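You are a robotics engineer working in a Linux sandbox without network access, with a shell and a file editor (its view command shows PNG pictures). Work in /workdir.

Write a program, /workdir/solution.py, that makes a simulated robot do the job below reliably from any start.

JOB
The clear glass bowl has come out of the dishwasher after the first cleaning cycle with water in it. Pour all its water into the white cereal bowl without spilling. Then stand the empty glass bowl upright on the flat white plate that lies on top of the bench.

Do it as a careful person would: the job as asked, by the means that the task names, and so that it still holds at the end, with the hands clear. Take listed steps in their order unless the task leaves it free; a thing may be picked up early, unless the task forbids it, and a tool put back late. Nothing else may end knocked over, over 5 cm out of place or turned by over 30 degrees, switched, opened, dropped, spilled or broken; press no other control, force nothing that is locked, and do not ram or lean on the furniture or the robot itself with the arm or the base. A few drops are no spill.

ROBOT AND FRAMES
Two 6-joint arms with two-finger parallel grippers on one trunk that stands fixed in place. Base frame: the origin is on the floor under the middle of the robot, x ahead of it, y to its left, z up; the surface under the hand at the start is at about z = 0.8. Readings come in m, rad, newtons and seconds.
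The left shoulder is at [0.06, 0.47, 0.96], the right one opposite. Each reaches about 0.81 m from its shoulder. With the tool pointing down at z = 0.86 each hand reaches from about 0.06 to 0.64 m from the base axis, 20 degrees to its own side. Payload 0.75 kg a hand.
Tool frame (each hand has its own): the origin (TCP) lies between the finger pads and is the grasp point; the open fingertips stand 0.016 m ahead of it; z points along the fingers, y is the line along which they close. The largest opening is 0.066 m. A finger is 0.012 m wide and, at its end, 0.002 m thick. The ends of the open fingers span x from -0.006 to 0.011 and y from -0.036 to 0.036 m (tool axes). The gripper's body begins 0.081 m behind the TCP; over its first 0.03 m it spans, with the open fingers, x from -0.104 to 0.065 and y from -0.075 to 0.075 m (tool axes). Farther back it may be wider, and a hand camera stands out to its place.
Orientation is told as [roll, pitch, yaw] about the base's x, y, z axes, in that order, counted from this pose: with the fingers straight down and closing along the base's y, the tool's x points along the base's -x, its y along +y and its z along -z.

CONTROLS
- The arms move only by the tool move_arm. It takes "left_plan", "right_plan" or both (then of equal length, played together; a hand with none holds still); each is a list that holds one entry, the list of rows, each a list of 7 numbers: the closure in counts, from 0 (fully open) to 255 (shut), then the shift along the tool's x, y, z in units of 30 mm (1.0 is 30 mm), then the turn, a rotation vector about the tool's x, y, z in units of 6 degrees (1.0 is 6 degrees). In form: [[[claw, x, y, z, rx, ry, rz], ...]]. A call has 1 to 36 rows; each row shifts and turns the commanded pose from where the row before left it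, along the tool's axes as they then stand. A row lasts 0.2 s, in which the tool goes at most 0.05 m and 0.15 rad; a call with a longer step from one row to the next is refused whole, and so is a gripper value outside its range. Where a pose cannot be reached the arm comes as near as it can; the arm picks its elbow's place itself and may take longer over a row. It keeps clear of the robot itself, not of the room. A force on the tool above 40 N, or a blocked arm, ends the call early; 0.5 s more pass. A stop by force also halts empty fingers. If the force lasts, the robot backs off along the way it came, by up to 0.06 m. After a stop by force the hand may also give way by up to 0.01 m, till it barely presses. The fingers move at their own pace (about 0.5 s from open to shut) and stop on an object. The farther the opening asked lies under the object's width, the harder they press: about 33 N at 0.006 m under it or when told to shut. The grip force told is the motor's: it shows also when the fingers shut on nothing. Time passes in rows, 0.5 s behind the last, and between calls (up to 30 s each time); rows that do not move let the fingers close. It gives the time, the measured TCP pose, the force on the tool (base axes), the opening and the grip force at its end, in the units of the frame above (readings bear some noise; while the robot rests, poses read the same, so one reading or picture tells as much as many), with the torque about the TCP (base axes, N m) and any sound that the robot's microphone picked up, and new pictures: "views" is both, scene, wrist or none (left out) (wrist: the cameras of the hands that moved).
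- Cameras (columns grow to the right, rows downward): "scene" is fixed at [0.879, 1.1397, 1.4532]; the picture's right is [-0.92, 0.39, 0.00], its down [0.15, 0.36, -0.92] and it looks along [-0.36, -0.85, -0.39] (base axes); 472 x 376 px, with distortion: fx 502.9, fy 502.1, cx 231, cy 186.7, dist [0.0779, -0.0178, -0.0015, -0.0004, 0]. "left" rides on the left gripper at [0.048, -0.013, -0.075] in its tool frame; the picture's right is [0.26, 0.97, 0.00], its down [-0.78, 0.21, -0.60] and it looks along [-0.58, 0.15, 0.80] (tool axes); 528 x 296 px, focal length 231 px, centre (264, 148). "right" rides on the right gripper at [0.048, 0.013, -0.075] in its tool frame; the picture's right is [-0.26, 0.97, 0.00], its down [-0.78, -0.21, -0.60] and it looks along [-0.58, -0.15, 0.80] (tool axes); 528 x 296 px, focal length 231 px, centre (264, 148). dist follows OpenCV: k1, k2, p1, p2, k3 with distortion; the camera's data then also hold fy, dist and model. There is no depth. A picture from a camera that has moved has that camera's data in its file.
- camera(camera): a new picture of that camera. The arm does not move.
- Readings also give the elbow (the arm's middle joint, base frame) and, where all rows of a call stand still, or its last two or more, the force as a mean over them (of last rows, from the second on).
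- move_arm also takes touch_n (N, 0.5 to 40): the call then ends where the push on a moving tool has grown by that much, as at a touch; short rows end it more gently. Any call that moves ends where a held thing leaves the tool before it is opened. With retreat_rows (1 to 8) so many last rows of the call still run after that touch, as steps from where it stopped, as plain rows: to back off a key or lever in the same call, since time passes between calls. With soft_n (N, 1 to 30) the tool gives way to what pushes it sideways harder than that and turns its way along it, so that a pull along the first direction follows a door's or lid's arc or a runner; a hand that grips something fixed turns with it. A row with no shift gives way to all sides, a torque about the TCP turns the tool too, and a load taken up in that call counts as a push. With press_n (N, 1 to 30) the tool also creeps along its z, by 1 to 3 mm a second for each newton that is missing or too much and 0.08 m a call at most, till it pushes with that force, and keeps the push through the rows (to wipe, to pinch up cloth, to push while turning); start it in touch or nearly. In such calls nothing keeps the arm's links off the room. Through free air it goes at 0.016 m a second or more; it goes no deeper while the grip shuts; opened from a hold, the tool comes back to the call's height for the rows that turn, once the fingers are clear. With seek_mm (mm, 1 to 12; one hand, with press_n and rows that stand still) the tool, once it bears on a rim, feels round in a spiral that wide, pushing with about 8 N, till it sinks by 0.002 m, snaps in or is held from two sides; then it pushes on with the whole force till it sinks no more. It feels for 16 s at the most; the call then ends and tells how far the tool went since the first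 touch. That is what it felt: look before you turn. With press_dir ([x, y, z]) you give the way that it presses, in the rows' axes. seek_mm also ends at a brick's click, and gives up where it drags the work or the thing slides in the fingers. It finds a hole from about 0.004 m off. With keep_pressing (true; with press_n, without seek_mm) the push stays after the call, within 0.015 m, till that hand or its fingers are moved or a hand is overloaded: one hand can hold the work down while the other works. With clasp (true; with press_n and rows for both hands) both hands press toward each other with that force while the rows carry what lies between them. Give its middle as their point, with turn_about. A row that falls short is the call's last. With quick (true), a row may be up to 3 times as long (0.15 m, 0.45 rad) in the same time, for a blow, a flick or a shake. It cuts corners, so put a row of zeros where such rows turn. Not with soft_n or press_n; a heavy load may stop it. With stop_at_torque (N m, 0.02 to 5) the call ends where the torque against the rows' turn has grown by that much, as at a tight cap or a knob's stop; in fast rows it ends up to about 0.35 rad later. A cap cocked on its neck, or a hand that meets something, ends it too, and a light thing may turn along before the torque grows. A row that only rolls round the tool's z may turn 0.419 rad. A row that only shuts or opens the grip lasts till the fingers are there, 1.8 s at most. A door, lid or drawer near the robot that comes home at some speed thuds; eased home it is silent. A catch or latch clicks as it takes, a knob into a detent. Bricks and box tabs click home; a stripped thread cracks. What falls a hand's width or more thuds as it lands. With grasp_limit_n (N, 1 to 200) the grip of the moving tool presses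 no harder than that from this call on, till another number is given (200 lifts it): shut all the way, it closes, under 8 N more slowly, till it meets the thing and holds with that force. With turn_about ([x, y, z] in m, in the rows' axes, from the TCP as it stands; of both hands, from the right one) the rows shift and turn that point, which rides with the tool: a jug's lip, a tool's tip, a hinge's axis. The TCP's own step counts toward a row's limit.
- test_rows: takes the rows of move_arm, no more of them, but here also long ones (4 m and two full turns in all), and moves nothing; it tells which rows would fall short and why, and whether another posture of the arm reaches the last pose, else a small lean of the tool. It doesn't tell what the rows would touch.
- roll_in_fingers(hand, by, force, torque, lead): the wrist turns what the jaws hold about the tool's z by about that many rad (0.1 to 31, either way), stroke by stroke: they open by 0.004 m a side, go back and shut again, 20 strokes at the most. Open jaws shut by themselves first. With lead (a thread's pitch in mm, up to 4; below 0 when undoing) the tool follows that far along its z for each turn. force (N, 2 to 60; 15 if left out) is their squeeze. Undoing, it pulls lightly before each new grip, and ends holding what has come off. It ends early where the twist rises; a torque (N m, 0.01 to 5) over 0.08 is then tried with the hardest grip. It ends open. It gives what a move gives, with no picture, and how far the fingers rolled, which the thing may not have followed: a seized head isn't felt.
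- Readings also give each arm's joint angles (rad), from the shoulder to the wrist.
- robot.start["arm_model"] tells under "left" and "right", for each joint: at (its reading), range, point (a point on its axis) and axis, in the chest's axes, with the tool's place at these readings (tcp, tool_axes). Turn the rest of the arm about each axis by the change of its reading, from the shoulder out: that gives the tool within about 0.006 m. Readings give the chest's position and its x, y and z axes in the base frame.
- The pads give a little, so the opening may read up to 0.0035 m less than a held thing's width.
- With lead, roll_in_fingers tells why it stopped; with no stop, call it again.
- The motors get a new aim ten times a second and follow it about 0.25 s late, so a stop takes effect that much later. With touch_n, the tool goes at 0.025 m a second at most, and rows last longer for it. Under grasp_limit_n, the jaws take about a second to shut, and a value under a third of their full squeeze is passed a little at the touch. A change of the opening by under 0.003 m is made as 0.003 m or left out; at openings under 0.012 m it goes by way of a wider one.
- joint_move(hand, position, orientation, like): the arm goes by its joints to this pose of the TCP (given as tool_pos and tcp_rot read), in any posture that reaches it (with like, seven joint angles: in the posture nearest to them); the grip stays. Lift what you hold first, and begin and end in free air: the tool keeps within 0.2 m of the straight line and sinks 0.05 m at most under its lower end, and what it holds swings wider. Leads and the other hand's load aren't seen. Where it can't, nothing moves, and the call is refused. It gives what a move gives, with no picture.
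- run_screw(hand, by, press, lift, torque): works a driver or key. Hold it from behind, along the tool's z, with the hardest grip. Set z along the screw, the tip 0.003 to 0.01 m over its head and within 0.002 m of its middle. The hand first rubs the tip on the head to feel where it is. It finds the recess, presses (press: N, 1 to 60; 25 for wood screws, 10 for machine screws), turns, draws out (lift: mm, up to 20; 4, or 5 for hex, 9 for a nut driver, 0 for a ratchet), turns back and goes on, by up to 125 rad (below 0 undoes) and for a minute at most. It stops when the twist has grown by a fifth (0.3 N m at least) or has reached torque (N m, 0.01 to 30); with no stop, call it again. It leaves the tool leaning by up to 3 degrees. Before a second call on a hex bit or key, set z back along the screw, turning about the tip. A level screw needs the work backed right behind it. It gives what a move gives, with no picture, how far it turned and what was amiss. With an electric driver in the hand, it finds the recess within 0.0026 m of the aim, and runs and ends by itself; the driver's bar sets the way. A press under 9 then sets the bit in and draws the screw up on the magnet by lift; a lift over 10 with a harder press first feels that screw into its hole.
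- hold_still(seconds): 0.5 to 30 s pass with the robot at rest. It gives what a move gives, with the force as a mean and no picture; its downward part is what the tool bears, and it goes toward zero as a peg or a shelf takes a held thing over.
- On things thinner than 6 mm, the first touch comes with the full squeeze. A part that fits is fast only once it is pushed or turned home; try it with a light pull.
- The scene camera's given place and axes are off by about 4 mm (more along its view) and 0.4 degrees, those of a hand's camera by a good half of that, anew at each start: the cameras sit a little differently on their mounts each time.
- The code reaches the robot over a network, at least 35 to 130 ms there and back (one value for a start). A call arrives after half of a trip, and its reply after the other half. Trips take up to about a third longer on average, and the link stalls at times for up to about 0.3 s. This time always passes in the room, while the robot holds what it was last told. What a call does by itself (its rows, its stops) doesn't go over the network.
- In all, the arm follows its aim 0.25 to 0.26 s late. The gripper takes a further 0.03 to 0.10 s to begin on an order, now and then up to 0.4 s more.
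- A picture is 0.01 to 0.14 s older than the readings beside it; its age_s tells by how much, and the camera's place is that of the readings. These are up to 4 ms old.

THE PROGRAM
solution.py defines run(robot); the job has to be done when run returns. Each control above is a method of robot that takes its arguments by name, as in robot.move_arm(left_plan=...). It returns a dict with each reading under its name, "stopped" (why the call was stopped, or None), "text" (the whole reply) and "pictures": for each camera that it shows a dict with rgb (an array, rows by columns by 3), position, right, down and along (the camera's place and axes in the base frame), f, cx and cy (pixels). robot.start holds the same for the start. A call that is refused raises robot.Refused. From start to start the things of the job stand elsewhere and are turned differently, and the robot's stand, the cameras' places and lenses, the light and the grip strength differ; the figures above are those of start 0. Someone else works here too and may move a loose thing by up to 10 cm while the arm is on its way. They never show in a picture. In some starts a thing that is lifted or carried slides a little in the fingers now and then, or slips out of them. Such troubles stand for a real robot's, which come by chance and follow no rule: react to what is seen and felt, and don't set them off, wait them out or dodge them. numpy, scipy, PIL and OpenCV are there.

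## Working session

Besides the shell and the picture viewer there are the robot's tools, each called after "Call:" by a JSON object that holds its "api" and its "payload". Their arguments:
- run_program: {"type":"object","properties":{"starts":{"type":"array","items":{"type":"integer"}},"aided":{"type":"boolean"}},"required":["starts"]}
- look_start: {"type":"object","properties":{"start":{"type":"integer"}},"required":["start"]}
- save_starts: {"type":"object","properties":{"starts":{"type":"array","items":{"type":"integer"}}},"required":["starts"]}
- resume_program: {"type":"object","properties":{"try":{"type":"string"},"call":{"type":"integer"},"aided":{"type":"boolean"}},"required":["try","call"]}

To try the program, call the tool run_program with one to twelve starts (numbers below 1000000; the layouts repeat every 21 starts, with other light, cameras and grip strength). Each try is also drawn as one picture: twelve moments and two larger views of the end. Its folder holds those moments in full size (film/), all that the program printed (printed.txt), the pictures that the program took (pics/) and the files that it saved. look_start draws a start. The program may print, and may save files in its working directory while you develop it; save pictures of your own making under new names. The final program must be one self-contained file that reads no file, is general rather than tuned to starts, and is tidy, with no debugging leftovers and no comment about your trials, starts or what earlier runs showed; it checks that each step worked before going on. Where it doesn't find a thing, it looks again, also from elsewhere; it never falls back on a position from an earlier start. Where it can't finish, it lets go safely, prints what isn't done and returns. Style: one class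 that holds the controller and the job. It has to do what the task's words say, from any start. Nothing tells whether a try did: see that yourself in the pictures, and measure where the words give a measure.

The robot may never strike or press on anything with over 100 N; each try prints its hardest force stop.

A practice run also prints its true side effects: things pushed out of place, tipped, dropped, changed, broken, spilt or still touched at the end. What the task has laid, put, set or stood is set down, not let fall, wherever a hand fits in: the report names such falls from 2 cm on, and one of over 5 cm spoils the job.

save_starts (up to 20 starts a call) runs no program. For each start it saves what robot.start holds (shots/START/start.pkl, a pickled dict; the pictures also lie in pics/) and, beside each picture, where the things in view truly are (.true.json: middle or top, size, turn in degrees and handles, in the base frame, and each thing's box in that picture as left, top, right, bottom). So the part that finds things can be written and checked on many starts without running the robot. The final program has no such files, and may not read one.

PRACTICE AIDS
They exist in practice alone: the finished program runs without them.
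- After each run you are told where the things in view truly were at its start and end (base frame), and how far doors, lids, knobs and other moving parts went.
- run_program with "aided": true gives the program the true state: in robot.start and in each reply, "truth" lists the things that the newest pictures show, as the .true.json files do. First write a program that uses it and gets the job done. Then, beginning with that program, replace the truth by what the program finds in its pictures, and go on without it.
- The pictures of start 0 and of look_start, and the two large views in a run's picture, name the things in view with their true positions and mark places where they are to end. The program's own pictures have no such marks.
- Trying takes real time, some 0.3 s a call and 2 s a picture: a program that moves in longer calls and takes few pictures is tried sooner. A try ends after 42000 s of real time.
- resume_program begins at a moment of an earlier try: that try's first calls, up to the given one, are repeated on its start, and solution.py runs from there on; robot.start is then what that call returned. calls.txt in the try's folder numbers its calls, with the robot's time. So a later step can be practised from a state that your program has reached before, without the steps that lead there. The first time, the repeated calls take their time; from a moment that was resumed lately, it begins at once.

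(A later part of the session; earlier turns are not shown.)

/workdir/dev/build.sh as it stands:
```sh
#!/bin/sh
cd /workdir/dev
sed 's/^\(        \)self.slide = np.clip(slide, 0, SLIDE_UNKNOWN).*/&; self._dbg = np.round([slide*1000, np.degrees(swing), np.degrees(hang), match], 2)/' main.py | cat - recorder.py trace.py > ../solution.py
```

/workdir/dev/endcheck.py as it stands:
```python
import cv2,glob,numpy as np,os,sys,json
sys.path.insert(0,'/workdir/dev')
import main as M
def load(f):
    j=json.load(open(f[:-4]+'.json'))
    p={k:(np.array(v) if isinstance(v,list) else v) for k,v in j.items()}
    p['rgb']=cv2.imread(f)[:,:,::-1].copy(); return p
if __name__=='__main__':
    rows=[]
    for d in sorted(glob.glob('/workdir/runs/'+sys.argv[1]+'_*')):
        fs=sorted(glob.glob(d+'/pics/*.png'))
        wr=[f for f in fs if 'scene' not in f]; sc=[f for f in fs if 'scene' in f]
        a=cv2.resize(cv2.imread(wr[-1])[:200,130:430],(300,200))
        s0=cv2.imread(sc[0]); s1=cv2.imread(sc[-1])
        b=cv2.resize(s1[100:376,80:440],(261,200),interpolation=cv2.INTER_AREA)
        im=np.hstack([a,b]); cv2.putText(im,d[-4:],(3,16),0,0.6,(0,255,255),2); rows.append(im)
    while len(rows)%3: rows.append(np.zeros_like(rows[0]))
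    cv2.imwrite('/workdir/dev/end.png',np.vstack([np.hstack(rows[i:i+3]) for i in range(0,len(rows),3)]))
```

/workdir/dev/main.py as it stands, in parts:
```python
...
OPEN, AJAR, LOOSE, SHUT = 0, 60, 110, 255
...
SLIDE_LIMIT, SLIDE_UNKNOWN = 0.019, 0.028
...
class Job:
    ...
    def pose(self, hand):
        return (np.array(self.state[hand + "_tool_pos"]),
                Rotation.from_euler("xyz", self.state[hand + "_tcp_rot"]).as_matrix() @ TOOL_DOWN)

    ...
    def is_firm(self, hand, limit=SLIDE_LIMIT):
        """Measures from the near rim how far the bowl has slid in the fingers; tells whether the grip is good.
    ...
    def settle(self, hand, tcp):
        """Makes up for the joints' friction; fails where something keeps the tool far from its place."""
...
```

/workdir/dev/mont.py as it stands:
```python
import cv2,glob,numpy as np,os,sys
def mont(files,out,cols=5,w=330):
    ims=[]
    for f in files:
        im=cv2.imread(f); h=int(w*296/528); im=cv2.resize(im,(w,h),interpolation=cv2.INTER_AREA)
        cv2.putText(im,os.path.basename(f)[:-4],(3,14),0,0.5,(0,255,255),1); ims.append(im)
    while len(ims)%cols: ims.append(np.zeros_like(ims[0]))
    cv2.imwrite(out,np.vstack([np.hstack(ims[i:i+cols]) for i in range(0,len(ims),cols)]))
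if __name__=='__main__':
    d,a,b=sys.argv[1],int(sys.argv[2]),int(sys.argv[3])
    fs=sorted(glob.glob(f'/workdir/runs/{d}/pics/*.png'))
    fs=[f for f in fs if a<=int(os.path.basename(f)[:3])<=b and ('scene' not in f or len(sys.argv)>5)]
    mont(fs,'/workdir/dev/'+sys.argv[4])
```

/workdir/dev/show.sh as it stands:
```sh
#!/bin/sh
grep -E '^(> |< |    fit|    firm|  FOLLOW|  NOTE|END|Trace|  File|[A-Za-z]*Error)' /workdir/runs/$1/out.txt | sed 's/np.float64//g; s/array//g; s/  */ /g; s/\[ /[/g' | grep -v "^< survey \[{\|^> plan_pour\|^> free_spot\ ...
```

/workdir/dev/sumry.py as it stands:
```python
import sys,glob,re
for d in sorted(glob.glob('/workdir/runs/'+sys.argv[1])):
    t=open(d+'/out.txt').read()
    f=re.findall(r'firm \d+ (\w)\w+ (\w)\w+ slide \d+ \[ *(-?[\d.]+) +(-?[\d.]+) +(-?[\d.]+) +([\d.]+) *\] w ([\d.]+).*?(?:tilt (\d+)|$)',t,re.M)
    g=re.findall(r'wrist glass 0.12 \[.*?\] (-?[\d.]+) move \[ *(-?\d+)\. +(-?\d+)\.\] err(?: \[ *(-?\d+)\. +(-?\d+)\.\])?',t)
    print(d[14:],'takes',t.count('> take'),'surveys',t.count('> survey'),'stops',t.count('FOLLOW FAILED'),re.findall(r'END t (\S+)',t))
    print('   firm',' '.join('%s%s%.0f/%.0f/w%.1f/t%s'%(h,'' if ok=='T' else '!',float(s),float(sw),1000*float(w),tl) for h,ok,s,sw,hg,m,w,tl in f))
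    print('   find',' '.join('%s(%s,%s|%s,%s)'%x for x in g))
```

```bash
cd /workdir && python3 dev/sumry.py '042_*' && diff dev/main_040.py dev/main.py
```

```text
042_start2111 takes 2 surveys 1 stops 3 ['100.6']
   firm l9/-2/w3.7/t3 l-1/-2/w5.6/t4 l0/-3/w5.2/t3 l1/0/w5.2/t34 l5/-1/w3.7/t3 r3/1/w5.2/t1 r5/0/w4.8/t2 r7/-0/w4.1/t0
   find 0.55(11,-2|-8,8) 0.55(-5,16|-3,18) 0.45(8,-19|5,-1) 0.49(-0,1|5,1)
042_start2116 takes 2 surveys 1 stops 0 ['89.7']
   firm l17/-0/w4.1/t11 l0/-0/w4.1/t8 l-1/-2/w4.1/t9 l2/-5/w4.1/t23 l-1/-2/w4.1/t9 r1/1/w3.8/t2 r1/4/w3.8/t3 r1/3/w3.8/t4
   find 0.42(26,15|-23,12) 0.38(-16,-10|-22,7) 0.49(21,-17|-1,-9) 0.45(-12,2|-14,1)
042_start2119 takes 2 surveys 1 stops 0 ['96.3']
   firm l14/0/w4.3/t6 l-8/-5/w7.5/t3 l-8/-3/w7.5/t1 l-9/-5/w7.5/t32 l-8/-3/w7.5/t1 r2/4/w3.8/t3 r3/3/w3.8/t4 r4/1/w3.8/t0
   find 0.49(-19,2|-22,-9) 0.53(-6,-1|-8,-14) 0.63(28,11|20,-3) 0.45(25,-9|16,-4)
042_start3150 takes 2 surveys 1 stops 0 ['91.3']
   firm l6/0/w4.2/t3 l-5/-2/w6.2/t2 l-7/-6/w6.2/t1 l-2/-5/w6.2/t34 l-5/-3/w5.9/t1 r-6/5/w5.9/t0 r-7/6/w5.9/t5 r-6/5/w5.9/t1
   find 0.49(-7,-7|-13,-12) 0.53(-14,1|-11,-13) 0.63(24,8|13,-5) 0.52(-14,-2|-10,-0)
042_start3151 takes 4 surveys 2 stops 0 ['173.8']
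   firm l6/3/w5.0/t2 l-2/-0/w4.5/t7 l!-5/-2/w15.1/t19 l9/8/w6.2/t1 l-7/-5/w5.6/t10 l-4/-0/w5.6/t10 l-7/-5/w5.6/t41 l-10/-5/w5.3/t10 r2/0/w4.2/t3 r2/0/w4.2/t2 r6/0/w4.2/t5
   find 0.6(16,-9|9,1) 0.52(-2,20|-6,6) 0.45(3,27|-5,12) 0.6(0,-16|-5,-5) 0.38(-41,-77|1,-2) 0.35(-30,-90|12,-15) 0.58(0,-13|-1,-8) 0.46(-15,-4|-17,-8)
042_start52 takes 3 surveys 2 stops 0 ['157.7']
   firm l15/0/w4.3/t5 l-7/3/w7.2/t4 l-11/0/w7.2/t4 l-11/-0/w7.2/t34 l-11/0/w7.2/t4 r17/-2/w4.8/t6 r-5/-1/w6.7/t4 r-3/-1/w6.7/t7
   find 0.34(-20,34|-3,26) 0.56(-3,3|-6,29) 0.56(-8,24|-4,23) 0.48(-7,-26|-11,-3) 0.28(98,-6|-2,-12) 0.28(70,116|-29,110) 0.44(22,-20|17,-9) 0.53(-12,-17|2,-2)
042_start53 takes 2 surveys 1 stops 1 ['97.5']
   firm l10/-1/w4.0/t4 l-1/-3/w5.0/t3 l1/-5/w4.3/t2 l8/-1/w4.0/t32 l13/-0/w3.6/t2 r1/2/w5.0/t1 r-3/1/w5.0/t2 r-1/0/w4.7/t0
   find 0.56(12,5|-2,10) 0.6(7,5|3,15) 0.51(-4,-13|-1,2) 0.5(-1,3|-1,2)
042_start58 takes 2 surveys 1 stops 0 ['91.1']
   firm l16/-2/w4.2/t11 l1/-6/w4.2/t6 l2/-4/w3.8/t8 l5/-4/w3.8/t24 l11/-1/w3.4/t8 r3/0/w4.9/t1 r3/0/w4.9/t2 r3/0/w4.9/t3
   find 0.46(24,19|-25,11) 0.42(-8,-4|-16,13) 0.48(2,-3|-13,10) 0.39(-10,-4|-4,-1)
493c493
<         So as not to repeat a fault, a hand's further tries come from other sides and reach to other depths.
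---
>         So as not to repeat a fault, a hand's further tries come from other sides.
496c496
<         self.slide = -0.003 - 0.004 * (self.tries[hand] % 3)
---
>         self.slide = -0.002
519,520c519,523
<         self.claw[hand], self.holder = SHUT, hand
<         self.follow(hand, *self.aim[hand], rest=1)
---
>         self.shut(hand)
>         if self.is_firm(hand, SLIDE_UNKNOWN) and self.slide > 0.003:
>             self.claw[hand] = LOOSE
>             self.settle(hand, self.pose(hand)[0] + min(self.slide + 0.003, 0.018) * axes[:, 2])
>             self.shut(hand)
526a530,533
> 
>     def shut(self, hand):
>         self.claw[hand], self.holder = SHUT, hand
>         self.follow(hand, *self.aim[hand], rest=1, views="wrist")
```

```bash
cd /workdir && sh dev/show.sh 042_start3151 190 70; echo; sh dev/show.sh 042_start52 190 45
```

```text
> survey plate cereal glass t 0.0
 fit 7 scene plate 0.05 [0.396 -0.33 ] 0.47 move [-4. -0.] err [2. 8.]
 fit 7 scene cereal 0.05 [0.359 0.148] 0.35 move [-6. -12.] err [8. 7.]
< survey ('plate', ([0.4 , -0.33]), ([6., 8.])) ('cereal', ([0.365, 0.16 ]), ([14., 19.])) ('glass', ([0.365, -0.07 ]), ([-7., 10.]))
< plan_pour (33, ([15., 45., 75.]))
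< plan_pour (-116, ([-6., -36., 0.]))
> measure left cereal t 12.4
 fit 8 wrist cereal 0.12 [0.355 0.147] 0.96 move [-10. -13.] err [4. 6.]
 fit 9 scene cereal 0.04 [0.359 0.148] 0.31 move [4. 1.] err [8. 7.]
< measure ('plate', ([0.4 , -0.33]), ([6., 8.])) ('cereal', ([0.355, 0.147]), ([4., 6.])) ('glass', ([0.365, -0.07 ]), ([-7., 10.]))
 fit 9 scene cereal 0.11 [0.359 0.148] 0.31 move [0. -0.] err [8. 7.]
< plan_pour (61, ([2., 32., 75.]))
< free_spot [0.41 -0.085]
> take left 0.042 t 16.1
 fit 10 wrist glass 0.12 [0.381 -0.079] 0.6 move [16. -9.] err [9. 1.]
 fit 11 wrist glass 0.016 [0.365 -0.084] 0.49 move [-16. -5.] err [-7. -4.]
 fit 11 wrist glass 0.1 [0.365 -0.084] 0.49 move [-16. -5.] err [-7. -4.]
 fit 12 wrist glass 0.016 [0.361 -0.09 ] 0.44 move [-4. -6.] err [-11. -10.]
 fit 12 wrist glass 0.1 [0.361 -0.09 ] 0.44 move [-5. -6.] err [-11. -10.]
 firm 15 left True slide 6 [5.6 2.86 -0.02 0.72] w 0.005 24.5 droop [0. -0. 5.] ctr [0.375, -0.076, 0.841] tilt 2 tool [25. 64. 18.]
 firm 18 left True slide 0 [-2.1 -0. 0. 0.8] w 0.0045 23.6 droop [-3. 8. -33.] ctr [0.37, -0.065, 0.843] tilt 7 tool [27. 61. 14.]
< take True
> pour left [0.042 0.566 1.309] t 30.1
> carry left [0.313 -0.041] 0.042 t 30.1
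 firm 19 left False slide 0 [-4.79 -2.5 0.01 0.74] w 0.0151 1.1 droop [0. 3. -21.] ctr [0.307, -0.013, 0.849] tilt 19 tool [32. 48. 31.]
< pour False
> put_aside left t 31.8
< free_spot [0.41 -0.055]
> carry left [0.41 -0.055] -0.066 t 31.8
> set_down left t 33.6
< put_aside 
 fit 24 scene cereal 0.11 [0.356 0.149] 0.38 move [-3. 1.] err [5. 8.]
< plan_pour (61, ([2., 32., 75.]))
< free_spot [0.41 -0.085]
> take left 0.042 t 39.3
 fit 25 wrist glass 0.12 [0.408 -0.035] 0.52 move [-2. 20.] err [-6. 6.]
 fit 26 wrist glass 0.016 [0.409 -0.05 ] 0.45 move [1. -15.] err [-5. -9.]
 fit 26 wrist glass 0.1 [0.409 -0.053] 0.46 move [0. -18.] err [-5. -12.]
 fit 27 wrist glass 0.016 [0.409 -0.054] 0.36 move [-1. -4.] err [-5. -13.]
 fit 27 wrist glass 0.1 [0.409 -0.054] 0.36 move [-1. -4.] err [-5. -13.]
 firm 29 left True slide 9 [9.45 8.01 -0. 0.67] w 0.0062 24.8 droop [0. 1. 4.] ctr [0.415, -0.041, 0.84] tilt 1 tool [17. 64. 22.]
 firm 32 left True slide 0 [-7.27 -5.01 0. 0.78] w 0.0056 24.3 droop [-3. 6. -29.] ctr [0.409, -0.029, 0.845] tilt 10 tool [25. 59. 17.]
< take True
> pour left [0.042 0.566 1.309] t 51.2
> carry left [0.313 -0.041] 0.042 t 51.2
 firm 33 left True slide 0 [-4.34 -0.03 0. 0.78] w 0.0056 24.2 droop [-0. 5. -24.] ctr [0.309, -0.013, 0.858] tilt 10 tool [27. 56. 17.]
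 fit 33 scene cereal 0.11 [0.359 0.147] 0.44 move [-0. -0.] err [8. 6.]
 firm 34 left True slide 0 [-6.66 -4.91 -0. 0.76] w 0.0056 24.0 droop [-1. 4. -3.] ctr [0.228, 0.135, 0.977] tilt 41 tool [12. 49. 10.]
 fit 34 scene cereal 0.11 [0.356 0.148] 0.39 move [-3. 1.] err [5. 7.]
< pour True
 firm 38 left True slide 0 [-10.41 -4.54 0.02 0.78] w 0.0053 23.3 droop [1. 2. 0.] ctr [0.311, -0.017, 0.882] tilt 10 tool [26. 57. 17.]
> carry left [0.41 -0.085] -0.484 t 76.8
> set_down left t 78.8
 fit 43 wrist glass 0.12 [0.413 -0.058] 0.45 move [3. 27.] err [-5. 12.]
< has_water False
> measure right plate t 85.7
 fit 45 wrist plate 0.12 [0.391 -0.337] 0.95 move [-9. -7.] err [-3. 1.]
 fit 46 scene plate 0.04 [0.396 -0.33 ] 0.46 move [5. 7.] err [2. 8.]
< measure ('plate', ([0.394, -0.334]), ([0., 4.])) ('cereal', ([0.355, 0.147]), ([4., 6.])) ('glass', ([0.413, -0.058]), ([-5., 12.]))
> take right 0.861 t 93.8
 fit 47 wrist glass 0.12 [0.413 -0.075] 0.6 move [0. -16.] err [-5. -5.]
 fit 48 wrist glass 0.016 [0.41 -0.073] 0.0 move [-3. 2.] err [28. 58.]
 fit 48 wrist glass 0.1 [0.392 -0.126] 0.26 move [-21. -51.] err [10. 5.]
< take False
> take right 0.841 t 101.0
 fit 49 wrist glass 0.12 [0.372 -0.152] 0.38 move [-41. -77.] err [1. -2.]
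 fit 50 wrist glass 0.12 [0.383 -0.165] 0.35 move [-30. -90.] err [12. -15.]
> survey glass t 104.9
< survey ('plate', ([0.394, -0.334]), ([0., 4.])) ('cereal', ([0.355, 0.147]), ([4., 6.])) ('glass', ([0.37 , -0.145]), ([-1., 5.]))
 fit 67 wrist glass 0.12 [0.37 -0.158] 0.58 move [0. -13.] err [-1. -8.]

> survey plate cereal glass t 0.0
 fit 7 scene plate 0.05 [0.445 -0.354] 0.88 move [-20. -14.] err [-12. -33.]
 fit 7 scene cereal 0.05 [0.361 0.128] 0.65 move [-4. -27.] err [-9. -20.]
< survey ('plate', ([0.465, -0.34 ]), ([8., -19.])) ('cereal', ([0.365, 0.155]), ([-5., 7.])) ('glass', ([0.35, -0.1 ]), ([17., -8.]))
< plan_pour (50, ([14., 44., 60.]))
< plan_pour (-112, ([-6., -36., 0.]))
> measure left cereal t 11.4
 fit 8 wrist cereal 0.12 [0.367 0.155] 0.97 move [2. 0.] err [-3. 7.]
 fit 9 scene cereal 0.04 [0.362 0.129] 0.68 move [-4. -27.] err [-8. -19.]
< measure ('plate', ([0.465, -0.34 ]), ([8., -19.])) ('cereal', ([0.368, 0.149]), ([-2., 1.])) ('glass', ([0.35, -0.1 ]), ([17., -8.]))
 fit 9 scene cereal 0.11 [0.362 0.129] 0.68 move [-0. 0.] err [-8. -19.]
< plan_pour (57, ([4., 34., 75.]))
< free_spot [0.365 -0.115]
> take left 0.066 t 15.3
 fit 10 wrist glass 0.12 [0.33 -0.066] 0.34 move [-20. 34.] err [-3. 26.]
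 fit 11 wrist glass 0.12 [0.327 -0.063] 0.56 move [-3. 3.] err [-6. 29.]
 fit 12 wrist glass 0.016 [0.34 -0.073] 0.43 move [14. -10.] err [7. 19.]
 fit 12 wrist glass 0.1 [0.336 -0.072] 0.41 move [10. -9.] err [3. 20.]
 fit 13 wrist glass 0.016 [0.335 -0.072] 0.31 move [-5. 1.] err [2. 20.]
 fit 13 wrist glass 0.1 [0.343 -0.177] 0.26 move [3. -104.] err [10. -85.]
 firm 16 left True slide 15 [14.94 0.01 -5.91 0.7 ] w 0.0043 33.0 droop [3. 2. 5.] ctr [0.331, -0.085, 0.842] tilt 5 tool [-6. 50. 17.]
 firm 19 left True slide 0 [-7.18 2.7 -0. 0.8 ] w 0.0072 32.8 droop [-2. 9. -34.] ctr [0.326, -0.073, 0.843] tilt 4 tool [-0. 47. 4.]
< take True
> pour left [0.066 0.59 1.309] t 32.0
> carry left [0.331 -0.041] 0.066 t 32.0
 firm 20 left True slide 0 [-11.07 0.06 0.01 0.8 ] w 0.0072 32.8 droop [-4. 4. -25.] ctr [0.31, -0.039, 0.874] tilt 4 tool [0. 46. 5.]
 fit 20 scene cereal 0.11 [0.362 0.127] 0.69 move [-1. -1.] err [-8. -21.]
 firm 21 left True slide 0 [-10.64 -0.1 -0.08 0.79] w 0.0072 33.2 droop [-2. 3. -2.] ctr [0.243, 0.125, 0.984] tilt 34 tool [4. 49. 10.]
 fit 21 scene cereal 0.11 [0.362 0.127] 0.72 move [-1. -1.] err [-8. -21.]
< pour True
 firm 25 left True slide 0 [-10.71 0.03 0. 0.8 ] w 0.0072 32.9 droop [1. 0. 1.] ctr [0.315, -0.042, 0.901] tilt 4 tool [0. 47. 5.]
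> carry left [0.365 -0.115] -0.567 t 57.5
> set_down left t 59.9
 fit 30 wrist glass 0.12 [0.357 -0.091] 0.56 move [-8. 24.] err [-4. 23.]
< has_water False
> measure right plate t 67.0
 fit 32 wrist plate 0.12 [0.46 -0.32] 0.91 move [-5. 20.] err [3. 1.]
 fit 33 scene plate 0.04 [0.443 -0.352] 0.74 move [-17. -32.] err [-14. -31.]
< measure ('plate', ([0.454, -0.326]), ([-3., -5.])) ('cereal', ([0.368, 0.149]), ([-2., 1.])) ('glass', ([0.357, -0.091]), ([-4., 23.]))
> take right 0.906 t 75.2
 fit 34 wrist glass 0.12 [0.35 -0.117] 0.48 move [-7. -26.] err [-11. -3.]
 fit 35 wrist glass 0.016 [0.351 -0.096] 0.0 move [1. 21.] err [-95. 15.]
 fit 35 wrist glass 0.1 [0.431 -0.112] 0.28 move [81. 5.] err [-15. -1.]
< take False
> take right 0.883 t 83.0
```

```bash
cd /workdir/dev && python3 - <<'E'
s=open('main.py').read()
old='''        self.shut(hand)
        if self.is_firm(hand, SLIDE_UNKNOWN) and self.slide > 0.003:
            self.claw[hand] = LOOSE
            self.settle(hand, self.pose(hand)[0] + min(self.slide + 0.003, 0.018) * axes[:, 2])
            self.shut(hand)
'''
new='''        self.pinch(hand)
'''
assert old in s; s=s.replace(old,new)
old='''    def shut(self, hand):
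'''
new='''    def pinch(self, hand):
        """Shuts the fingers on the wall; if the rim shows that the grip is shallow, shuts them anew deeper down."""
        self.shut(hand)
        if self.is_firm(hand, SLIDE_UNKNOWN) and self.slide > 0.0045:
            tcp, axes = self.pose(hand)
            self.claw[hand] = LOOSE
            self.settle(hand, tcp + min(self.slide, 0.015) * axes[:, 2])
            self.shut(hand)

    def shut(self, hand):
'''
assert old in s; s=s.replace(old,new)
open('main.py','w').write(s)
E
awk 'length>120' main.py; cd .. && sh dev/build.sh && python3 -c "import ast;ast.parse(open('solution.py').read())"; python3 dev/mont.py 040_start3153 24 62 m0.png; python3 dev/mont.py 040_start3155 0 62 m1.png
```

```text
(no output)
```

Call:
{"api": "run_program", "payload": {"starts": [4212,4213,4214,4215,4216,4217,4218,4219,4220,4221,4222,4223], "aided": true}}

```text
start 4212: the program ran to its end; ended at 94 s after 44 calls; force stops 0; side effects: none; picture: runs/043_start4212/film.png
truly, at the start (base frame, m): glass bowl middle [0.342, -0.05, 0.84], turned -90.0 degrees; used cereal bowl middle [0.401, 0.143, 0.834], turned -73.0 degrees; side plate middle [0.478, -0.288, 0.81], turned 80.0 degrees; used mug middle [0.35, -0.518, 0.847], turned -90.0 degrees
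truly, at the end (base frame, m): glass bowl middle [0.478, -0.291, 0.846], turned 159.0 degrees; used cereal bowl middle [0.401, 0.143, 0.834], turned -73.0 degrees; side plate middle [0.478, -0.288, 0.81], turned 80.0 degrees; used mug middle [0.35, -0.518, 0.847], turned -90.0 degrees
truly, parts that move: right bench drawer slides from 0 (shut) to 420 (open) mm: 0 at the start, 0 to 0 on the way, 0 at the end; kitchen scale tare button slides from 0 (shut) to 2 (open) mm: -0 at the start, -0 to -0 on the way, -0 at the end

start 4213: the program ran to its end; ended at 100 s after 47 calls; force stops 0; side effects: none; picture: runs/043_start4213/film.png
truly, at the start (base frame, m): glass bowl middle [0.486, 0.07, 0.84], turned 157.0 degrees; used cereal bowl middle [0.466, 0.298, 0.834], turned 174.0 degrees; side plate middle [0.429, -0.297, 0.81], turned -143.0 degrees
truly, at the end (base frame, m): glass bowl middle [0.427, -0.29, 0.846], turned 22.0 degrees; used cereal bowl middle [0.466, 0.298, 0.834], turned 174.0 degrees; side plate middle [0.429, -0.297, 0.81], turned -143.0 degrees; used mug middle [0.4, -0.518, 0.847], turned -90.0 degrees
truly, parts that move: left bench drawer slides from 0 (shut) to 420 (open) mm: 0 at the start, 0 to 0 on the way, 0 at the end; right bench drawer slides from 0 (shut) to 420 (open) mm: 0 at the start, 0 to 0 on the way, 0 at the end

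start 4214: the program ran to its end; ended at 97 s after 48 calls; force stops 0; side effects: none; picture: runs/043_start4214/film.png
truly, at the start (base frame, m): glass bowl middle [0.53, 0.134, 0.84], turned -90.0 degrees; used cereal bowl middle [0.443, 0.384, 0.834], turned -5.0 degrees; side plate middle [0.533, -0.148, 0.81], turned -9.0 degrees; used mug middle [0.45, -0.518, 0.847], turned -90.0 degrees
truly, at the end (base frame, m): glass bowl middle [0.517, -0.157, 0.846], turned 153.0 degrees; used cereal bowl middle [0.443, 0.384, 0.834], turned -5.0 degrees; side plate middle [0.533, -0.148, 0.81], turned -7.0 degrees; used mug middle [0.45, -0.518, 0.847], turned -90.0 degrees
truly, parts that move: left bench drawer slides from 0 (shut) to 420 (open) mm: 0 at the start, 0 to 0 on the way, 0 at the end; right bench drawer slides from 0 (shut) to 420 (open) mm: 0 at the start, 0 to 0 on the way, 0 at the end

start 4215: the program ran to its end; ended at 91 s after 45 calls; force stops 0; side effects: none; picture: runs/043_start4215/film.png
truly, at the start (base frame, m): glass bowl middle [0.387, 0.106, 0.84], turned -35.0 degrees; used cereal bowl middle [0.368, 0.337, 0.834], turned -8.0 degrees; side plate middle [0.42, -0.248, 0.81], turned -155.0 degrees
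truly, at the end (base frame, m): glass bowl middle [0.409, -0.25, 0.846], turned -164.0 degrees; used cereal bowl middle [0.368, 0.337, 0.834], turned -8.0 degrees; side plate middle [0.42, -0.248, 0.81], turned -155.0 degrees; used mug middle [0.35, -0.568, 0.847], turned -90.0 degrees
truly, parts that move: right bench drawer slides from 0 (shut) to 420 (open) mm: 0 at the start, 0 to 0 on the way, 0 at the end; kitchen scale tare button slides from 0 (shut) to 2 (open) mm: -0 at the start, -0 to -0 on the way, -0 at the end

start 4216: the program ran to its end; ended at 91 s after 45 calls; force stops 0; side effects: none; picture: runs/043_start4216/film.png
truly, at the start (base frame, m): glass bowl middle [0.479, 0.038, 0.84], turned -177.0 degrees; used cereal bowl middle [0.482, 0.239, 0.834], turned 60.0 degrees; side plate middle [0.505, -0.2, 0.81], turned 114.0 degrees
truly, at the end (base frame, m): glass bowl middle [0.507, -0.196, 0.846], turned 92.0 degrees; used cereal bowl middle [0.482, 0.239, 0.834], turned 60.0 degrees; side plate middle [0.505, -0.2, 0.81], turned 114.0 degrees; used mug middle [0.4, -0.518, 0.847], turned -90.0 degrees
truly, parts that move: right bench drawer slides from 0 (shut) to 420 (open) mm: 0 at the start, 0 to 0 on the way, 0 at the end; kitchen scale tare button slides from 0 (shut) to 2 (open) mm: -0 at the start, -0 to -0 on the way, -0 at the end

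start 4217: the program ran to its end; ended at 114 s after 57 calls; force stops 0; side effects: none; picture: runs/043_start4217/film.png
truly, at the start (base frame, m): glass bowl middle [0.414, 0.006, 0.84], turned 170.0 degrees; used cereal bowl middle [0.347, 0.22, 0.834], turned -53.0 degrees; side plate middle [0.434, -0.305, 0.81], turned 96.0 degrees
truly, at the end (base frame, m): glass bowl middle [0.427, -0.313, 0.846], turned 69.0 degrees; used cereal bowl middle [0.347, 0.22, 0.834], turned -53.0 degrees; side plate middle [0.434, -0.305, 0.81], turned 96.0 degrees; used mug middle [0.35, -0.518, 0.847], turned -90.0 degrees
truly, parts that move: right bench drawer slides from 0 (shut) to 420 (open) mm: 0 at the start, 0 to 0 on the way, 0 at the end; kitchen scale tare button slides from 0 (shut) to 2 (open) mm: -0 at the start, -0 to -0 on the way, -0 at the end

start 4218: the program ran to its end; ended at 101 s after 47 calls; force stops 0; side effects: none; picture: runs/043_start4218/film.png
truly, at the start (base frame, m): glass bowl middle [0.412, -0.026, 0.84], turned 149.0 degrees; used cereal bowl middle [0.391, 0.194, 0.834], turned -70.0 degrees; side plate middle [0.447, -0.346, 0.81], turned -118.0 degrees
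truly, at the end (base frame, m): glass bowl middle [0.452, -0.346, 0.846], turned 18.0 degrees; used cereal bowl middle [0.391, 0.194, 0.834], turned -70.0 degrees; side plate middle [0.447, -0.346, 0.81], turned -118.0 degrees; used mug middle [0.4, -0.568, 0.847], turned -90.0 degrees
truly, parts that move: left bench drawer slides from 0 (shut) to 420 (open) mm: 0 at the start, 0 to 0 on the way, 0 at the end; right bench drawer slides from 0 (shut) to 420 (open) mm: 0 at the start, 0 to 0 on the way, 0 at the end; kitchen scale tare button slides from 0 (shut) to 2 (open) mm: -0 at the start, -0 to -0 on the way, -0 at the end

start 4219: the program ran to its end; ended at 98 s after 46 calls; force stops 0; side effects: none; picture: runs/043_start4219/film.png
truly, at the start (base frame, m): glass bowl middle [0.323, -0.024, 0.84], turned -146.0 degrees; used cereal bowl middle [0.425, 0.214, 0.834], turned 41.0 degrees; side plate middle [0.367, -0.339, 0.81], turned 93.0 degrees
truly, at the end (base frame, m): glass bowl middle [0.383, -0.353, 0.846], turned 72.0 degrees; used cereal bowl middle [0.425, 0.214, 0.834], turned 41.0 degrees; side plate middle [0.367, -0.339, 0.81], turned 93.0 degrees; used mug middle [0.35, -0.518, 0.847], turned -90.0 degrees
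truly, parts that move: left bench drawer slides from 0 (shut) to 420 (open) mm: 0 at the start, 0 to 0 on the way, 0 at the end; right bench drawer slides from 0 (shut) to 420 (open) mm: 0 at the start, 0 to 0 on the way, 0 at the end; kitchen scale tare button slides from 0 (shut) to 2 (open) mm: -0 at the start, -0 to -0 on the way, -0 at the end

start 4220: the program ran to its end; ended at 149 s after 65 calls; force stops 2, the hardest at 40 N; side effects: none; picture: runs/043_start4220/film.png
truly, at the start (base frame, m): glass bowl middle [0.43, -0.177, 0.84], turned -90.0 degrees; used cereal bowl middle [0.316, 0.045, 0.834], turned -105.0 degrees; side plate middle [0.462, -0.384, 0.81], turned -4.0 degrees; used mug middle [0.35, -0.568, 0.847], turned -90.0 degrees; measuring cup middle [0.574, 0.457, 0.828], turned -125.0 degrees
truly, at the end (base frame, m): glass bowl middle [0.456, -0.399, 0.846], turned 138.0 degrees; used cereal bowl middle [0.316, 0.045, 0.834], turned -105.0 degrees; side plate middle [0.462, -0.384, 0.81], turned -4.0 degrees; used mug middle [0.35, -0.568, 0.847], turned -90.0 degrees
truly, parts that move: kitchen scale tare button slides from 0 (shut) to 2 (open) mm: -0 at the start, -0 to -0 on the way, -0 at the end

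start 4221: the program ran to its end; ended at 93 s after 45 calls; force stops 0; side effects: none; picture: runs/043_start4221/film.png
truly, at the start (base frame, m): glass bowl middle [0.366, 0.075, 0.84], turned 41.0 degrees; used cereal bowl middle [0.498, 0.305, 0.834], turned -93.0 degrees; side plate middle [0.507, -0.241, 0.81], turned -47.0 degrees
truly, at the end (base frame, m): glass bowl middle [0.5, -0.235, 0.846], turned -63.0 degrees; used cereal bowl middle [0.498, 0.305, 0.834], turned -93.0 degrees; side plate middle [0.507, -0.241, 0.81], turned -47.0 degrees; used mug middle [0.4, -0.468, 0.847], turned -90.0 degrees
truly, parts that move: right bench drawer slides from 0 (shut) to 420 (open) mm: 0 at the start, 0 to 0 on the way, 0 at the end; kitchen scale tare button slides from 0 (shut) to 2 (open) mm: -0 at the start, -0 to -0 on the way, -0 at the end

start 4222: the program ran to its end; ended at 107 s after 49 calls; force stops 0; side effects: none; picture: runs/043_start4222/film.png
truly, at the start (base frame, m): glass bowl middle [0.372, -0.08, 0.84], turned 175.0 degrees; used cereal bowl middle [0.351, 0.141, 0.834], turned 162.0 degrees; side plate middle [0.394, -0.338, 0.81], turned 50.0 degrees
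truly, at the end (base frame, m): glass bowl middle [0.383, -0.334, 0.846], turned 44.0 degrees; used cereal bowl middle [0.351, 0.141, 0.834], turned 162.0 degrees; side plate middle [0.394, -0.338, 0.81], turned 50.0 degrees; used mug middle [0.4, -0.568, 0.847], turned -90.0 degrees
truly, parts that move: left bench drawer slides from 0 (shut) to 420 (open) mm: 0 at the start, 0 to 0 on the way, 0 at the end; right bench drawer slides from 0 (shut) to 420 (open) mm: 0 at the start, 0 to 0 on the way, 0 at the end

start 4223: the program ran to its end; ended at 92 s after 43 calls; force stops 0; side effects: none; picture: runs/043_start4223/film.png
truly, at the start (base frame, m): glass bowl middle [0.368, 0.112, 0.84], turned 35.0 degrees; used cereal bowl middle [0.335, 0.342, 0.834], turned -108.0 degrees; side plate middle [0.434, -0.139, 0.81], turned -108.0 degrees; used mug middle [0.35, -0.518, 0.847], turned -90.0 degrees
truly, at the end (base frame, m): glass bowl middle [0.416, -0.139, 0.846], turned -72.0 degrees; used cereal bowl middle [0.335, 0.342, 0.834], turned -108.0 degrees; side plate middle [0.434, -0.139, 0.81], turned -107.0 degrees; used mug middle [0.35, -0.518, 0.847], turned -90.0 degrees
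```

```bash
cd /workdir && cp dev/main.py dev/main_043.py && cp dev/main.py solution.py && python3 dev/sumry.py '043_*' && python3 dev/endcheck.py 043
```

```text
043_start4212 takes 2 surveys 1 stops 0 ['94.3']
   firm l4/-1/w4.2/t7 l3/-2/w4.2/t4 l4/-2/w4.2/t4 l2/-0/w3.8/t30 l15/-5/w3.6/t8 r7/-1/w5.7/t3 r6/-4/w5.7/t2 r6/-5/w5.7/t4
   find 0.55(19,23|2,13) 0.56(-4,-1|-4,16) 0.56(7,-18|3,-2) 0.43(-1,-9|1,-4)
043_start4213 takes 2 surveys 1 stops 0 ['99.5']
   firm l6/-1/w5.3/t5 l3/0/w5.3/t4 l0/0/w5.3/t4 l-0/-0/w5.3/t28 l1/0/w5.3/t3 r5/8/w4.2/t2 r1/7/w6.1/t5 r2/3/w6.1/t2
   find 0.42(19,6|-7,16) 0.52(-1,9|1,20) 0.56(3,-15|4,4) 0.39(1,12|-0,2)
043_start4214 takes 2 surveys 1 stops 0 ['96.7']
   firm l5/-0/w5.6/t3 l-0/-0/w5.6/t1 l-1/-0/w5.9/t1 l-6/-8/w5.9/t31 l-3/-3/w5.6/t2 r11/-5/w4.9/t4 r-2/-3/w5.9/t4 r-2/-2/w5.9/t4
   find 0.45(29,-7|-6,24) 0.44(-1,12|2,23) 0.39(-5,-35|-3,-12) 0.43(-2,4|-5,-9) 0.53(-22,1|-11,13)
043_start4215 takes 2 surveys 1 stops 0 ['91.0']
   firm l3/1/w4.5/t3 l2/-1/w4.0/t1 l1/-1/w4.0/t1 l1/-1/w4.0/t31 l1/-1/w3.9/t3 r7/3/w4.1/t5 r4/5/w3.6/t4 r7/1/w3.6/t3
   find 0.48(20,9|-7,8) 0.53(-16,12|-4,17) 0.57(3,-21|-1,-4) 0.46(-6,0|4,3)
043_start4216 takes 2 surveys 1 stops 0 ['90.8']
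   firm l22/-2/w3.7/t10 l5/-4/w3.7/t7 l7/-0/w3.7/t8 l7/-5/w3.7/t24 l6/-1/w3.4/t8 r2/2/w4.8/t2 r-1/2/w4.8/t2 r-2/3/w4.8/t4
   find 0.44(24,23|-25,15) 0.46(-16,0|-21,15) 0.52(27,-16|6,-1) 0.46(-12,5|-14,1)
043_start4217 takes 3 surveys 1 stops 0 ['113.5']
   firm l4/0/w4.2/t2 l4/0/w4.2/t2 l!20/-0/w3.8/t2 l-1/0/w5.5/t2 l-0/-0/w4.9/t1 l0/0/w4.9/t2 l-2/-5/w4.9/t34 l2/-0/w3.5/t3 r5/4/w3.6/t4 r4/1/w3.8/t3 r9/2/w3.5/t4
   find 0.54(1,16|7,5) 0.51(3,8|-1,1) 0.54(-7,11|0,3) 0.53(0,-19|1,-17) 0.49(-10,-8|-3,-9)
043_start4218 takes 2 surveys 1 stops 0 ['100.5']
   firm l8/-0/w4.3/t7 l2/-4/w5.0/t5 l2/-5/w5.0/t5 l3/-5/w5.0/t27 l1/-3/w5.0/t5 r7/2/w4.3/t1 r-1/4/w6.3/t5 r1/-0/w6.3/t1
   find 0.45(-21,4|-8,10) 0.54(4,3|8,11) 0.54(-13,-4|-5,8) 0.39(-6,9|-3,11)
043_start4219 takes 2 surveys 1 stops 0 ['97.5']
   firm l6/-1/w4.0/t6 l-1/-2/w4.2/t6 l-1/-2/w4.2/t6 l0/-4/w4.2/t27 l4/-1/w3.6/t3 r6/-0/w5.0/t5 r3/0/w5.0/t2 r5/4/w4.2/t3
   find 0.45(-32,6|-20,-0) 0.6(4,-3|-5,-3) 0.62(23,1|18,-2) 0.4(30,2|17,4)
043_start4220 takes 3 surveys 1 stops 2 ['149.3']
   firm r13/0/w4.1/t3 r-0/-3/w5.6/t5 l8/-3/w3.7/t4 l1/-2/w4.1/t2 l3/-6/w4.1/t3 l1/-4/w4.1/t29 l2/-7/w4.1/t5 r20/0/w4.4/t9 r2/1/w4.4/t5 r3/2/w3.7/t3
   find 0.42(-14,-16|1,-19) 0.69(25,8|10,21) 0.62(8,1|8,13) 0.47(-8,-27|-0,-14) 0.48(-11,-8|-5,5)
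043_start4221 takes 2 surveys 1 stops 0 ['92.5']
   firm l7/5/w5.2/t7 l-4/1/w5.7/t7 l-5/0/w5.7/t6 l-4/0/w5.7/t29 l-4/0/w5.7/t4 r-2/1/w4.4/t1 r-1/1/w4.2/t4 r-2/3/w4.2/t1
   find 0.5(-22,-0|-28,-10) 0.53(-9,-2|-13,-14) 0.58(12,28|-0,13) 0.47(-13,-3|-8,-3)
043_start4222 takes 3 surveys 1 stops 0 ['107.4']
   firm l7/6/w5.7/t1 l1/3/w6.0/t5 l1/3/w6.0/t6 l0/2/w5.7/t35 l1/3/w5.7/t4 r4/5/w3.9/t4 r4/8/w3.9/t5 r5/4/w3.9/t4
   find 0.56(2,-5|-5,5) 0.54(2,18|-6,3) 0.49(-0,-15|-7,-12) 0.61(61,64|2,-6) 0.54(-4,6|-2,-1) 0.51(-15,-2|-12,-5)
043_start4223 takes 2 surveys 1 stops 0 ['92.0']
   firm l1/1/w5.5/t3 l1/3/w5.5/t6 l1/0/w5.5/t5 l-2/0/w5.5/t28 l-2/-2/w5.3/t3 r-0/0/w4.6/t0 r-0/-0/w4.6/t3 r-3/0/w4.6/t1
   find 0.53(5,-2|-8,-9) 0.48(-15,-4|-14,-8) 0.68(11,7|-3,-1) 0.49(-21,-8|-7,-0)
```

```bash
cd /workdir && sh dev/show.sh 043_start4220 190 90; echo; sh dev/show.sh 043_start4217 190 70 | grep -v "fit"
```

```text
> survey plate cereal glass t 0.0
 fit 7 scene plate 0.05 [0.46 -0.39] 0.58 move [-15. 15.] err [-2. -6.]
 fit 7 scene cereal 0.05 [0.312 0.04 ] 0.81 move [2. -5.] err [-4. -5.]
< survey ('plate', ([0.475, -0.405]), ([13., -21.])) ('cereal', ([0.31 , 0.045]), ([-6., 0.])) ('glass', ([0.445, -0.18 ]), ([15., -3.]))
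< plan_pour (44, ([-10., 20., 60.]))
< plan_pour (0, ([-6., -36., 0.]))
> measure left cereal t 13.4
 fit 8 wrist cereal 0.12 [0.324 0.054] 0.97 move [14. 9.] err [8. 9.]
 fit 9 scene cereal 0.04 [0.312 0.042] 0.78 move [-11. -12.] err [-4. -3.]
< measure ('plate', ([0.475, -0.405]), ([13., -21.])) ('cereal', ([0.322, 0.049]), ([6., 4.])) ('glass', ([0.445, -0.18 ]), ([15., -3.]))
 fit 9 scene cereal 0.11 [0.312 0.042] 0.78 move [-0. 0.] err [-4. -3.]
< plan_pour (42, ([-8., 22., 60.]))
< free_spot [0.38 -0.145]
< free_spot [0.38 -0.145]
> take right 0.793 t 17.6
 fit 11 wrist glass 0.12 [0.431 -0.196] 0.42 move [-14. -16.] err [1. -19.]
 fit 12 wrist glass 0.016 [0.417 -0.187] 0.45 move [-14. 10.] err [-13. -10.]
 fit 12 wrist glass 0.1 [0.417 -0.186] 0.44 move [-14. 10.] err [-13. -9.]
 fit 13 wrist glass 0.016 [0.418 -0.184] 0.31 move [1. 3.] err [-12. -7.]
 fit 13 wrist glass 0.1 [0.419 -0.185] 0.31 move [2. 1.] err [-11. -8.]
 firm 16 right True slide 13 [12.73 0.02 -0. 0.75] w 0.0041 28.9 droop [3. 2. 6.] ctr [0.434, -0.182, 0.842] tilt 3 tool [17. -66. 19.]
 firm 20 right True slide 0 [-0.32 -3.14 -0. 0.8 ] w 0.0056 29.5 droop [-7. -4. -19.] ctr [0.428, -0.189, 0.861] tilt 5 tool [20. -62. 7.]
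< take True
> carry right [0.38 -0.145] 0.793 t 40.0
> set_down right t 41.7
 fit 25 scene cereal 0.11 [0.312 0.039] 0.8 move [-0. -2.] err [-4. -6.]
< plan_pour (44, ([-8., 22., 60.]))
< free_spot [0.38 -0.145]
> take left -0.14 t 47.3
 fit 27 wrist glass 0.12 [0.405 -0.137] 0.69 move [25. 8.] err [10. 21.]
 fit 28 wrist glass 0.016 [0.399 -0.147] 0.52 move [-7. -10.] err [4. 11.]
 fit 28 wrist glass 0.1 [0.399 -0.147] 0.52 move [-7. -10.] err [4. 11.]
 fit 29 wrist glass 0.016 [0.4 -0.146] 0.38 move [1. 2.] err [5. 12.]
 fit 29 wrist glass 0.1 [0.4 -0.144] 0.38 move [1. 4.] err [5. 14.]
 firm 32 left True slide 8 [8.32 -3.42 3.71 0.64] w 0.0037 29.3 droop [2. 4. -8.] ctr [0.4, -0.156, 0.842] tilt 4 tool [-4. 63. 18.]
 firm 35 left True slide 1 [1.01 -1.65 0. 0.8 ] w 0.0041 29.2 droop [-0. 6. -29.] ctr [0.399, -0.154, 0.865] tilt 2 tool [-4. 63. 12.]
< take True
> pour left [-0.14 0.383 1.047] t 71.5
> carry left [0.203 -0.103] -0.14 t 71.5
 NOTE 36 move_arm:follow<follow<carry<g ['stopped in row 3 (left hand): the force on the tool passed its limit at 40 N (the readings are from after the stop); the commanded pose is now the m
 FOLLOW FAILED 36 left stopped in row 3 (left hand): the force on the tool passed its limit at 40 N (the readings are from after the stop); the commanded pose is now the measured one [-14.3,
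 NOTE 37 move_arm:follow<follow<carry<g ['stopped in row 4 (left hand): the force on the tool passed its limit at 40 N (the readings are from after the stop); the commanded pose is now the m
 FOLLOW FAILED 37 left stopped in row 4 (left hand): the force on the tool passed its limit at 40 N (the readings are from after the stop); the commanded pose is now the measured one [-9.5, 
 firm 38 left True slide 3 [2.79 -5.76 0.94 0.75] w 0.0041 28.8 droop [3. 1. -23.] ctr [0.201, -0.109, 0.906] tilt 3 tool [-5. 58. 13.]
 fit 38 scene cereal 0.11 [0.307 0.04 ] 0.29 move [-5. -1.] err [-9. -5.]
 firm 39 left True slide 1 [0.94 -3.54 0.24 0.78] w 0.0041 29.1 droop [2. 4. -0.] ctr [0.207, 0.044, 0.979] tilt 29 tool [-4. 58. 15.]
 fit 39 scene cereal 0.11 [0.314 0.041] 0.82 move [2. -1.] err [-2. -4.]
< pour True
 firm 42 left True slide 2 [1.99 -7.45 0.09 0.75] w 0.0041 28.6 droop [4. 2. 2.] ctr [0.202, -0.107, 0.933] tilt 5 tool [-5. 58. 13.]
> carry left [0.38 -0.145] -0.567 t 98.2
> set_down left t 101.3
 fit 47 wrist glass 0.12 [0.388 -0.144] 0.62 move [8. 1.] err [8. 13.]
< has_water False
> measure right plate t 108.5
 fit 49 wrist plate 0.12 [0.463 -0.381] 0.92 move [-12. 24.] err [1. 3.]
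 fit 50 scene plate 0.04 [0.459 -0.39 ] 0.56 move [-4. -10.] err [-3. -6.]
< measure ('plate', ([0.462, -0.386]), ([0., -2.])) ('cereal', ([0.322, 0.049]), ([6., 4.])) ('glass', ([0.388, -0.144]), ([8., 13.]))
> take right 0.783 t 116.8
 fit 51 wrist glass 0.12 [0.38 -0.171] 0.47 move [-8. -27.] err [-0. -14.]
 fit 52 wrist glass 0.016 [0.367 -0.166] 0.46 move [-12. 6.] err [-13. -9.]
 fit 52 wrist glass 0.1 [0.369 -0.167] 0.48 move [-11. 5.] err [-11. -10.]
 fit 53 wrist glass 0.016 [0.371 -0.168] 0.36 move [3. -3.] err [-9. -11.]
 fit 53 wrist glass 0.1 [0.38 -0.171] 0.34 move [13. -5.] err [0. -14.]
 firm 55 right True slide 20 [19.91 0.07 0.02 0.61] w 0.0044 28.9 droop [3. 2. 1.] ctr [0.388, -0.166, 0.845] tilt 9 tool [16. -68. 15.]
 firm 58 right True slide 2 [2.24 0.76 0.08 0.79] w 0.0044 28.9 droop [-6. -4. -21.] ctr [0.381, -0.174, 0.858] tilt 5 tool [20. -64. 8.]
< take True
> carry right [0.462 -0.386] -0.841 t 134.0
 fit 59 scene plate 0.11 [0.46 -0.391] 0.41 move [1. -1.] err [-2. -7.]
 firm 59 right True slide 3 [3.21 2.26 0.2 0.76] w 0.0037 29.3 droop [-4. -1. -5.] ctr [0.448, -0.401, 0.884] tilt 3 tool [22. -61. 23.]
> set_down right t 139.1
 fit 63 wrist glass 0.12 [0.451 -0.394] 0.48 move [-11. -8.] err [-5. 5.]
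 fit 64 scene plate 0.11 [0.461 -0.39 ] 0.42 move [2. -0.] err [-1. -6.]
END t 149.3 calls 66

> survey plate cereal glass t 0.0
< survey ('plate', ([0.425, -0.33 ]), ([-9., -25.])) ('cereal', ([0.35 , 0.215]), ([3., -5.])) ('glass', ([0.42 , -0.005]), ([6., -11.]))
< plan_pour (57, ([29., 44., 60.]))
< plan_pour (-157, ([-3., -33., 0.]))
> measure left cereal t 11.5
< measure ('plate', ([0.425, -0.33 ]), ([-9., -25.])) ('cereal', ([0.348, 0.218]), ([1., -2.])) ('glass', ([0.42 , -0.005]), ([6., -11.]))
< plan_pour (60, ([29., 44., 60.]))
< free_spot [0.35 0.005]
> take left 0.505 t 14.8
 firm 15 left True slide 4 [3.96 0. -0.02 0.8 ] w 0.0042 33.0 droop [-0. 1. 3.] ctr [0.415, 0.008, 0.841] tilt 2 tool [12. 59. 15.]
 firm 16 left True slide 4 [4. 0. 0. 0.8] w 0.0042 32.9 droop [-4. 5. -32.] ctr [0.412, 0.013, 0.853] tilt 2 tool [12. 59. 16.]
< take True
> pour left [0.505 0.766 1.047] t 25.9
> carry left [0.345 0.025] 0.505 t 25.9
 firm 17 left False slide 20 [20.47 -0.01 0.02 0.68] w 0.0038 33.0 droop [-1. 3. -22.] ctr [0.347, 0.036, 0.853] tilt 2 tool [12. 61. 38.]
< pour False
> put_aside left t 27.5
> set_down left t 27.5
< put_aside 
< plan_pour (54, ([29., 44., 60.]))
< free_spot [0.35 0.005]
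> take left 0.505 t 33.1
 firm 27 left True slide 0 [-0.71 0.18 0. 0.79] w 0.0055 33.2 droop [1. -2. 6.] ctr [0.349, 0.034, 0.841] tilt 2 tool [13. 59. 14.]
 firm 28 left True slide 0 [-0.47 -0.03 1.72 0.69] w 0.0049 33.2 droop [-3. 5. -28.] ctr [0.343, 0.044, 0.853] tilt 1 tool [16. 58. 17.]
< take True
> pour left [0.505 0.766 1.047] t 43.3
> carry left [0.345 0.025] 0.505 t 43.3
 firm 29 left True slide 0 [0.4 0. 0.04 0.68] w 0.0049 32.8 droop [-1. 4. -22.] ctr [0.337, 0.04, 0.862] tilt 2 tool [16. 59. 17.]
 firm 30 left True slide 0 [-2.1 -5.44 0.54 0.69] w 0.0049 32.5 droop [0. -1. -12.] ctr [0.243, 0.161, 0.96] tilt 34 tool [14. 58. 16.]
< pour True
 firm 33 left True slide 2 [1.84 -0.41 3.66 0.73] w 0.0035 32.5 droop [-1. 4. -3.] ctr [0.338, 0.041, 0.878] tilt 3 tool [17. 59. 20.]
> carry left [0.35 0.005] 0.558 t 66.9
> set_down left t 68.6
< has_water False
> measure right plate t 75.6
< measure ('plate', ([0.434, -0.314]), ([-0., -9.])) ('cereal', ([0.348, 0.218]), ([1., -2.])) ('glass', ([0.343, 0.016]), ([0., 3.]))
> take right 1.043 t 80.6
 firm 47 right True slide 5 [5.35 3.63 2.55 0.68] w 0.0036 32.9 droop [-1. -1. 4.] ctr [0.347, 0.009, 0.842] tilt 4 tool [9. -67. 20.]
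 firm 50 right True slide 4 [3.59 1.03 0.04 0.76] w 0.0038 32.7 droop [-4. -7. -21.] ctr [0.342, 0.003, 0.861] tilt 3 tool [7. -66. 15.]
< take True
> carry right [0.434 -0.314] -0.784 t 98.4
 firm 51 right True slide 9 [8.55 1.82 0.02 0.7 ] w 0.0035 32.6 droop [-5. 0. -2.] ctr [0.422, -0.316, 0.884] tilt 4 tool [12. -54. 26.]
> set_down right t 103.4
```

```bash
cd /workdir && cmp dev/main.py solution.py && echo clean && awk 'length>120' solution.py && python3 -m pyflakes solution.py 2>&1 | head
```

```text
clean
python3.13: No module named pyflakes
```

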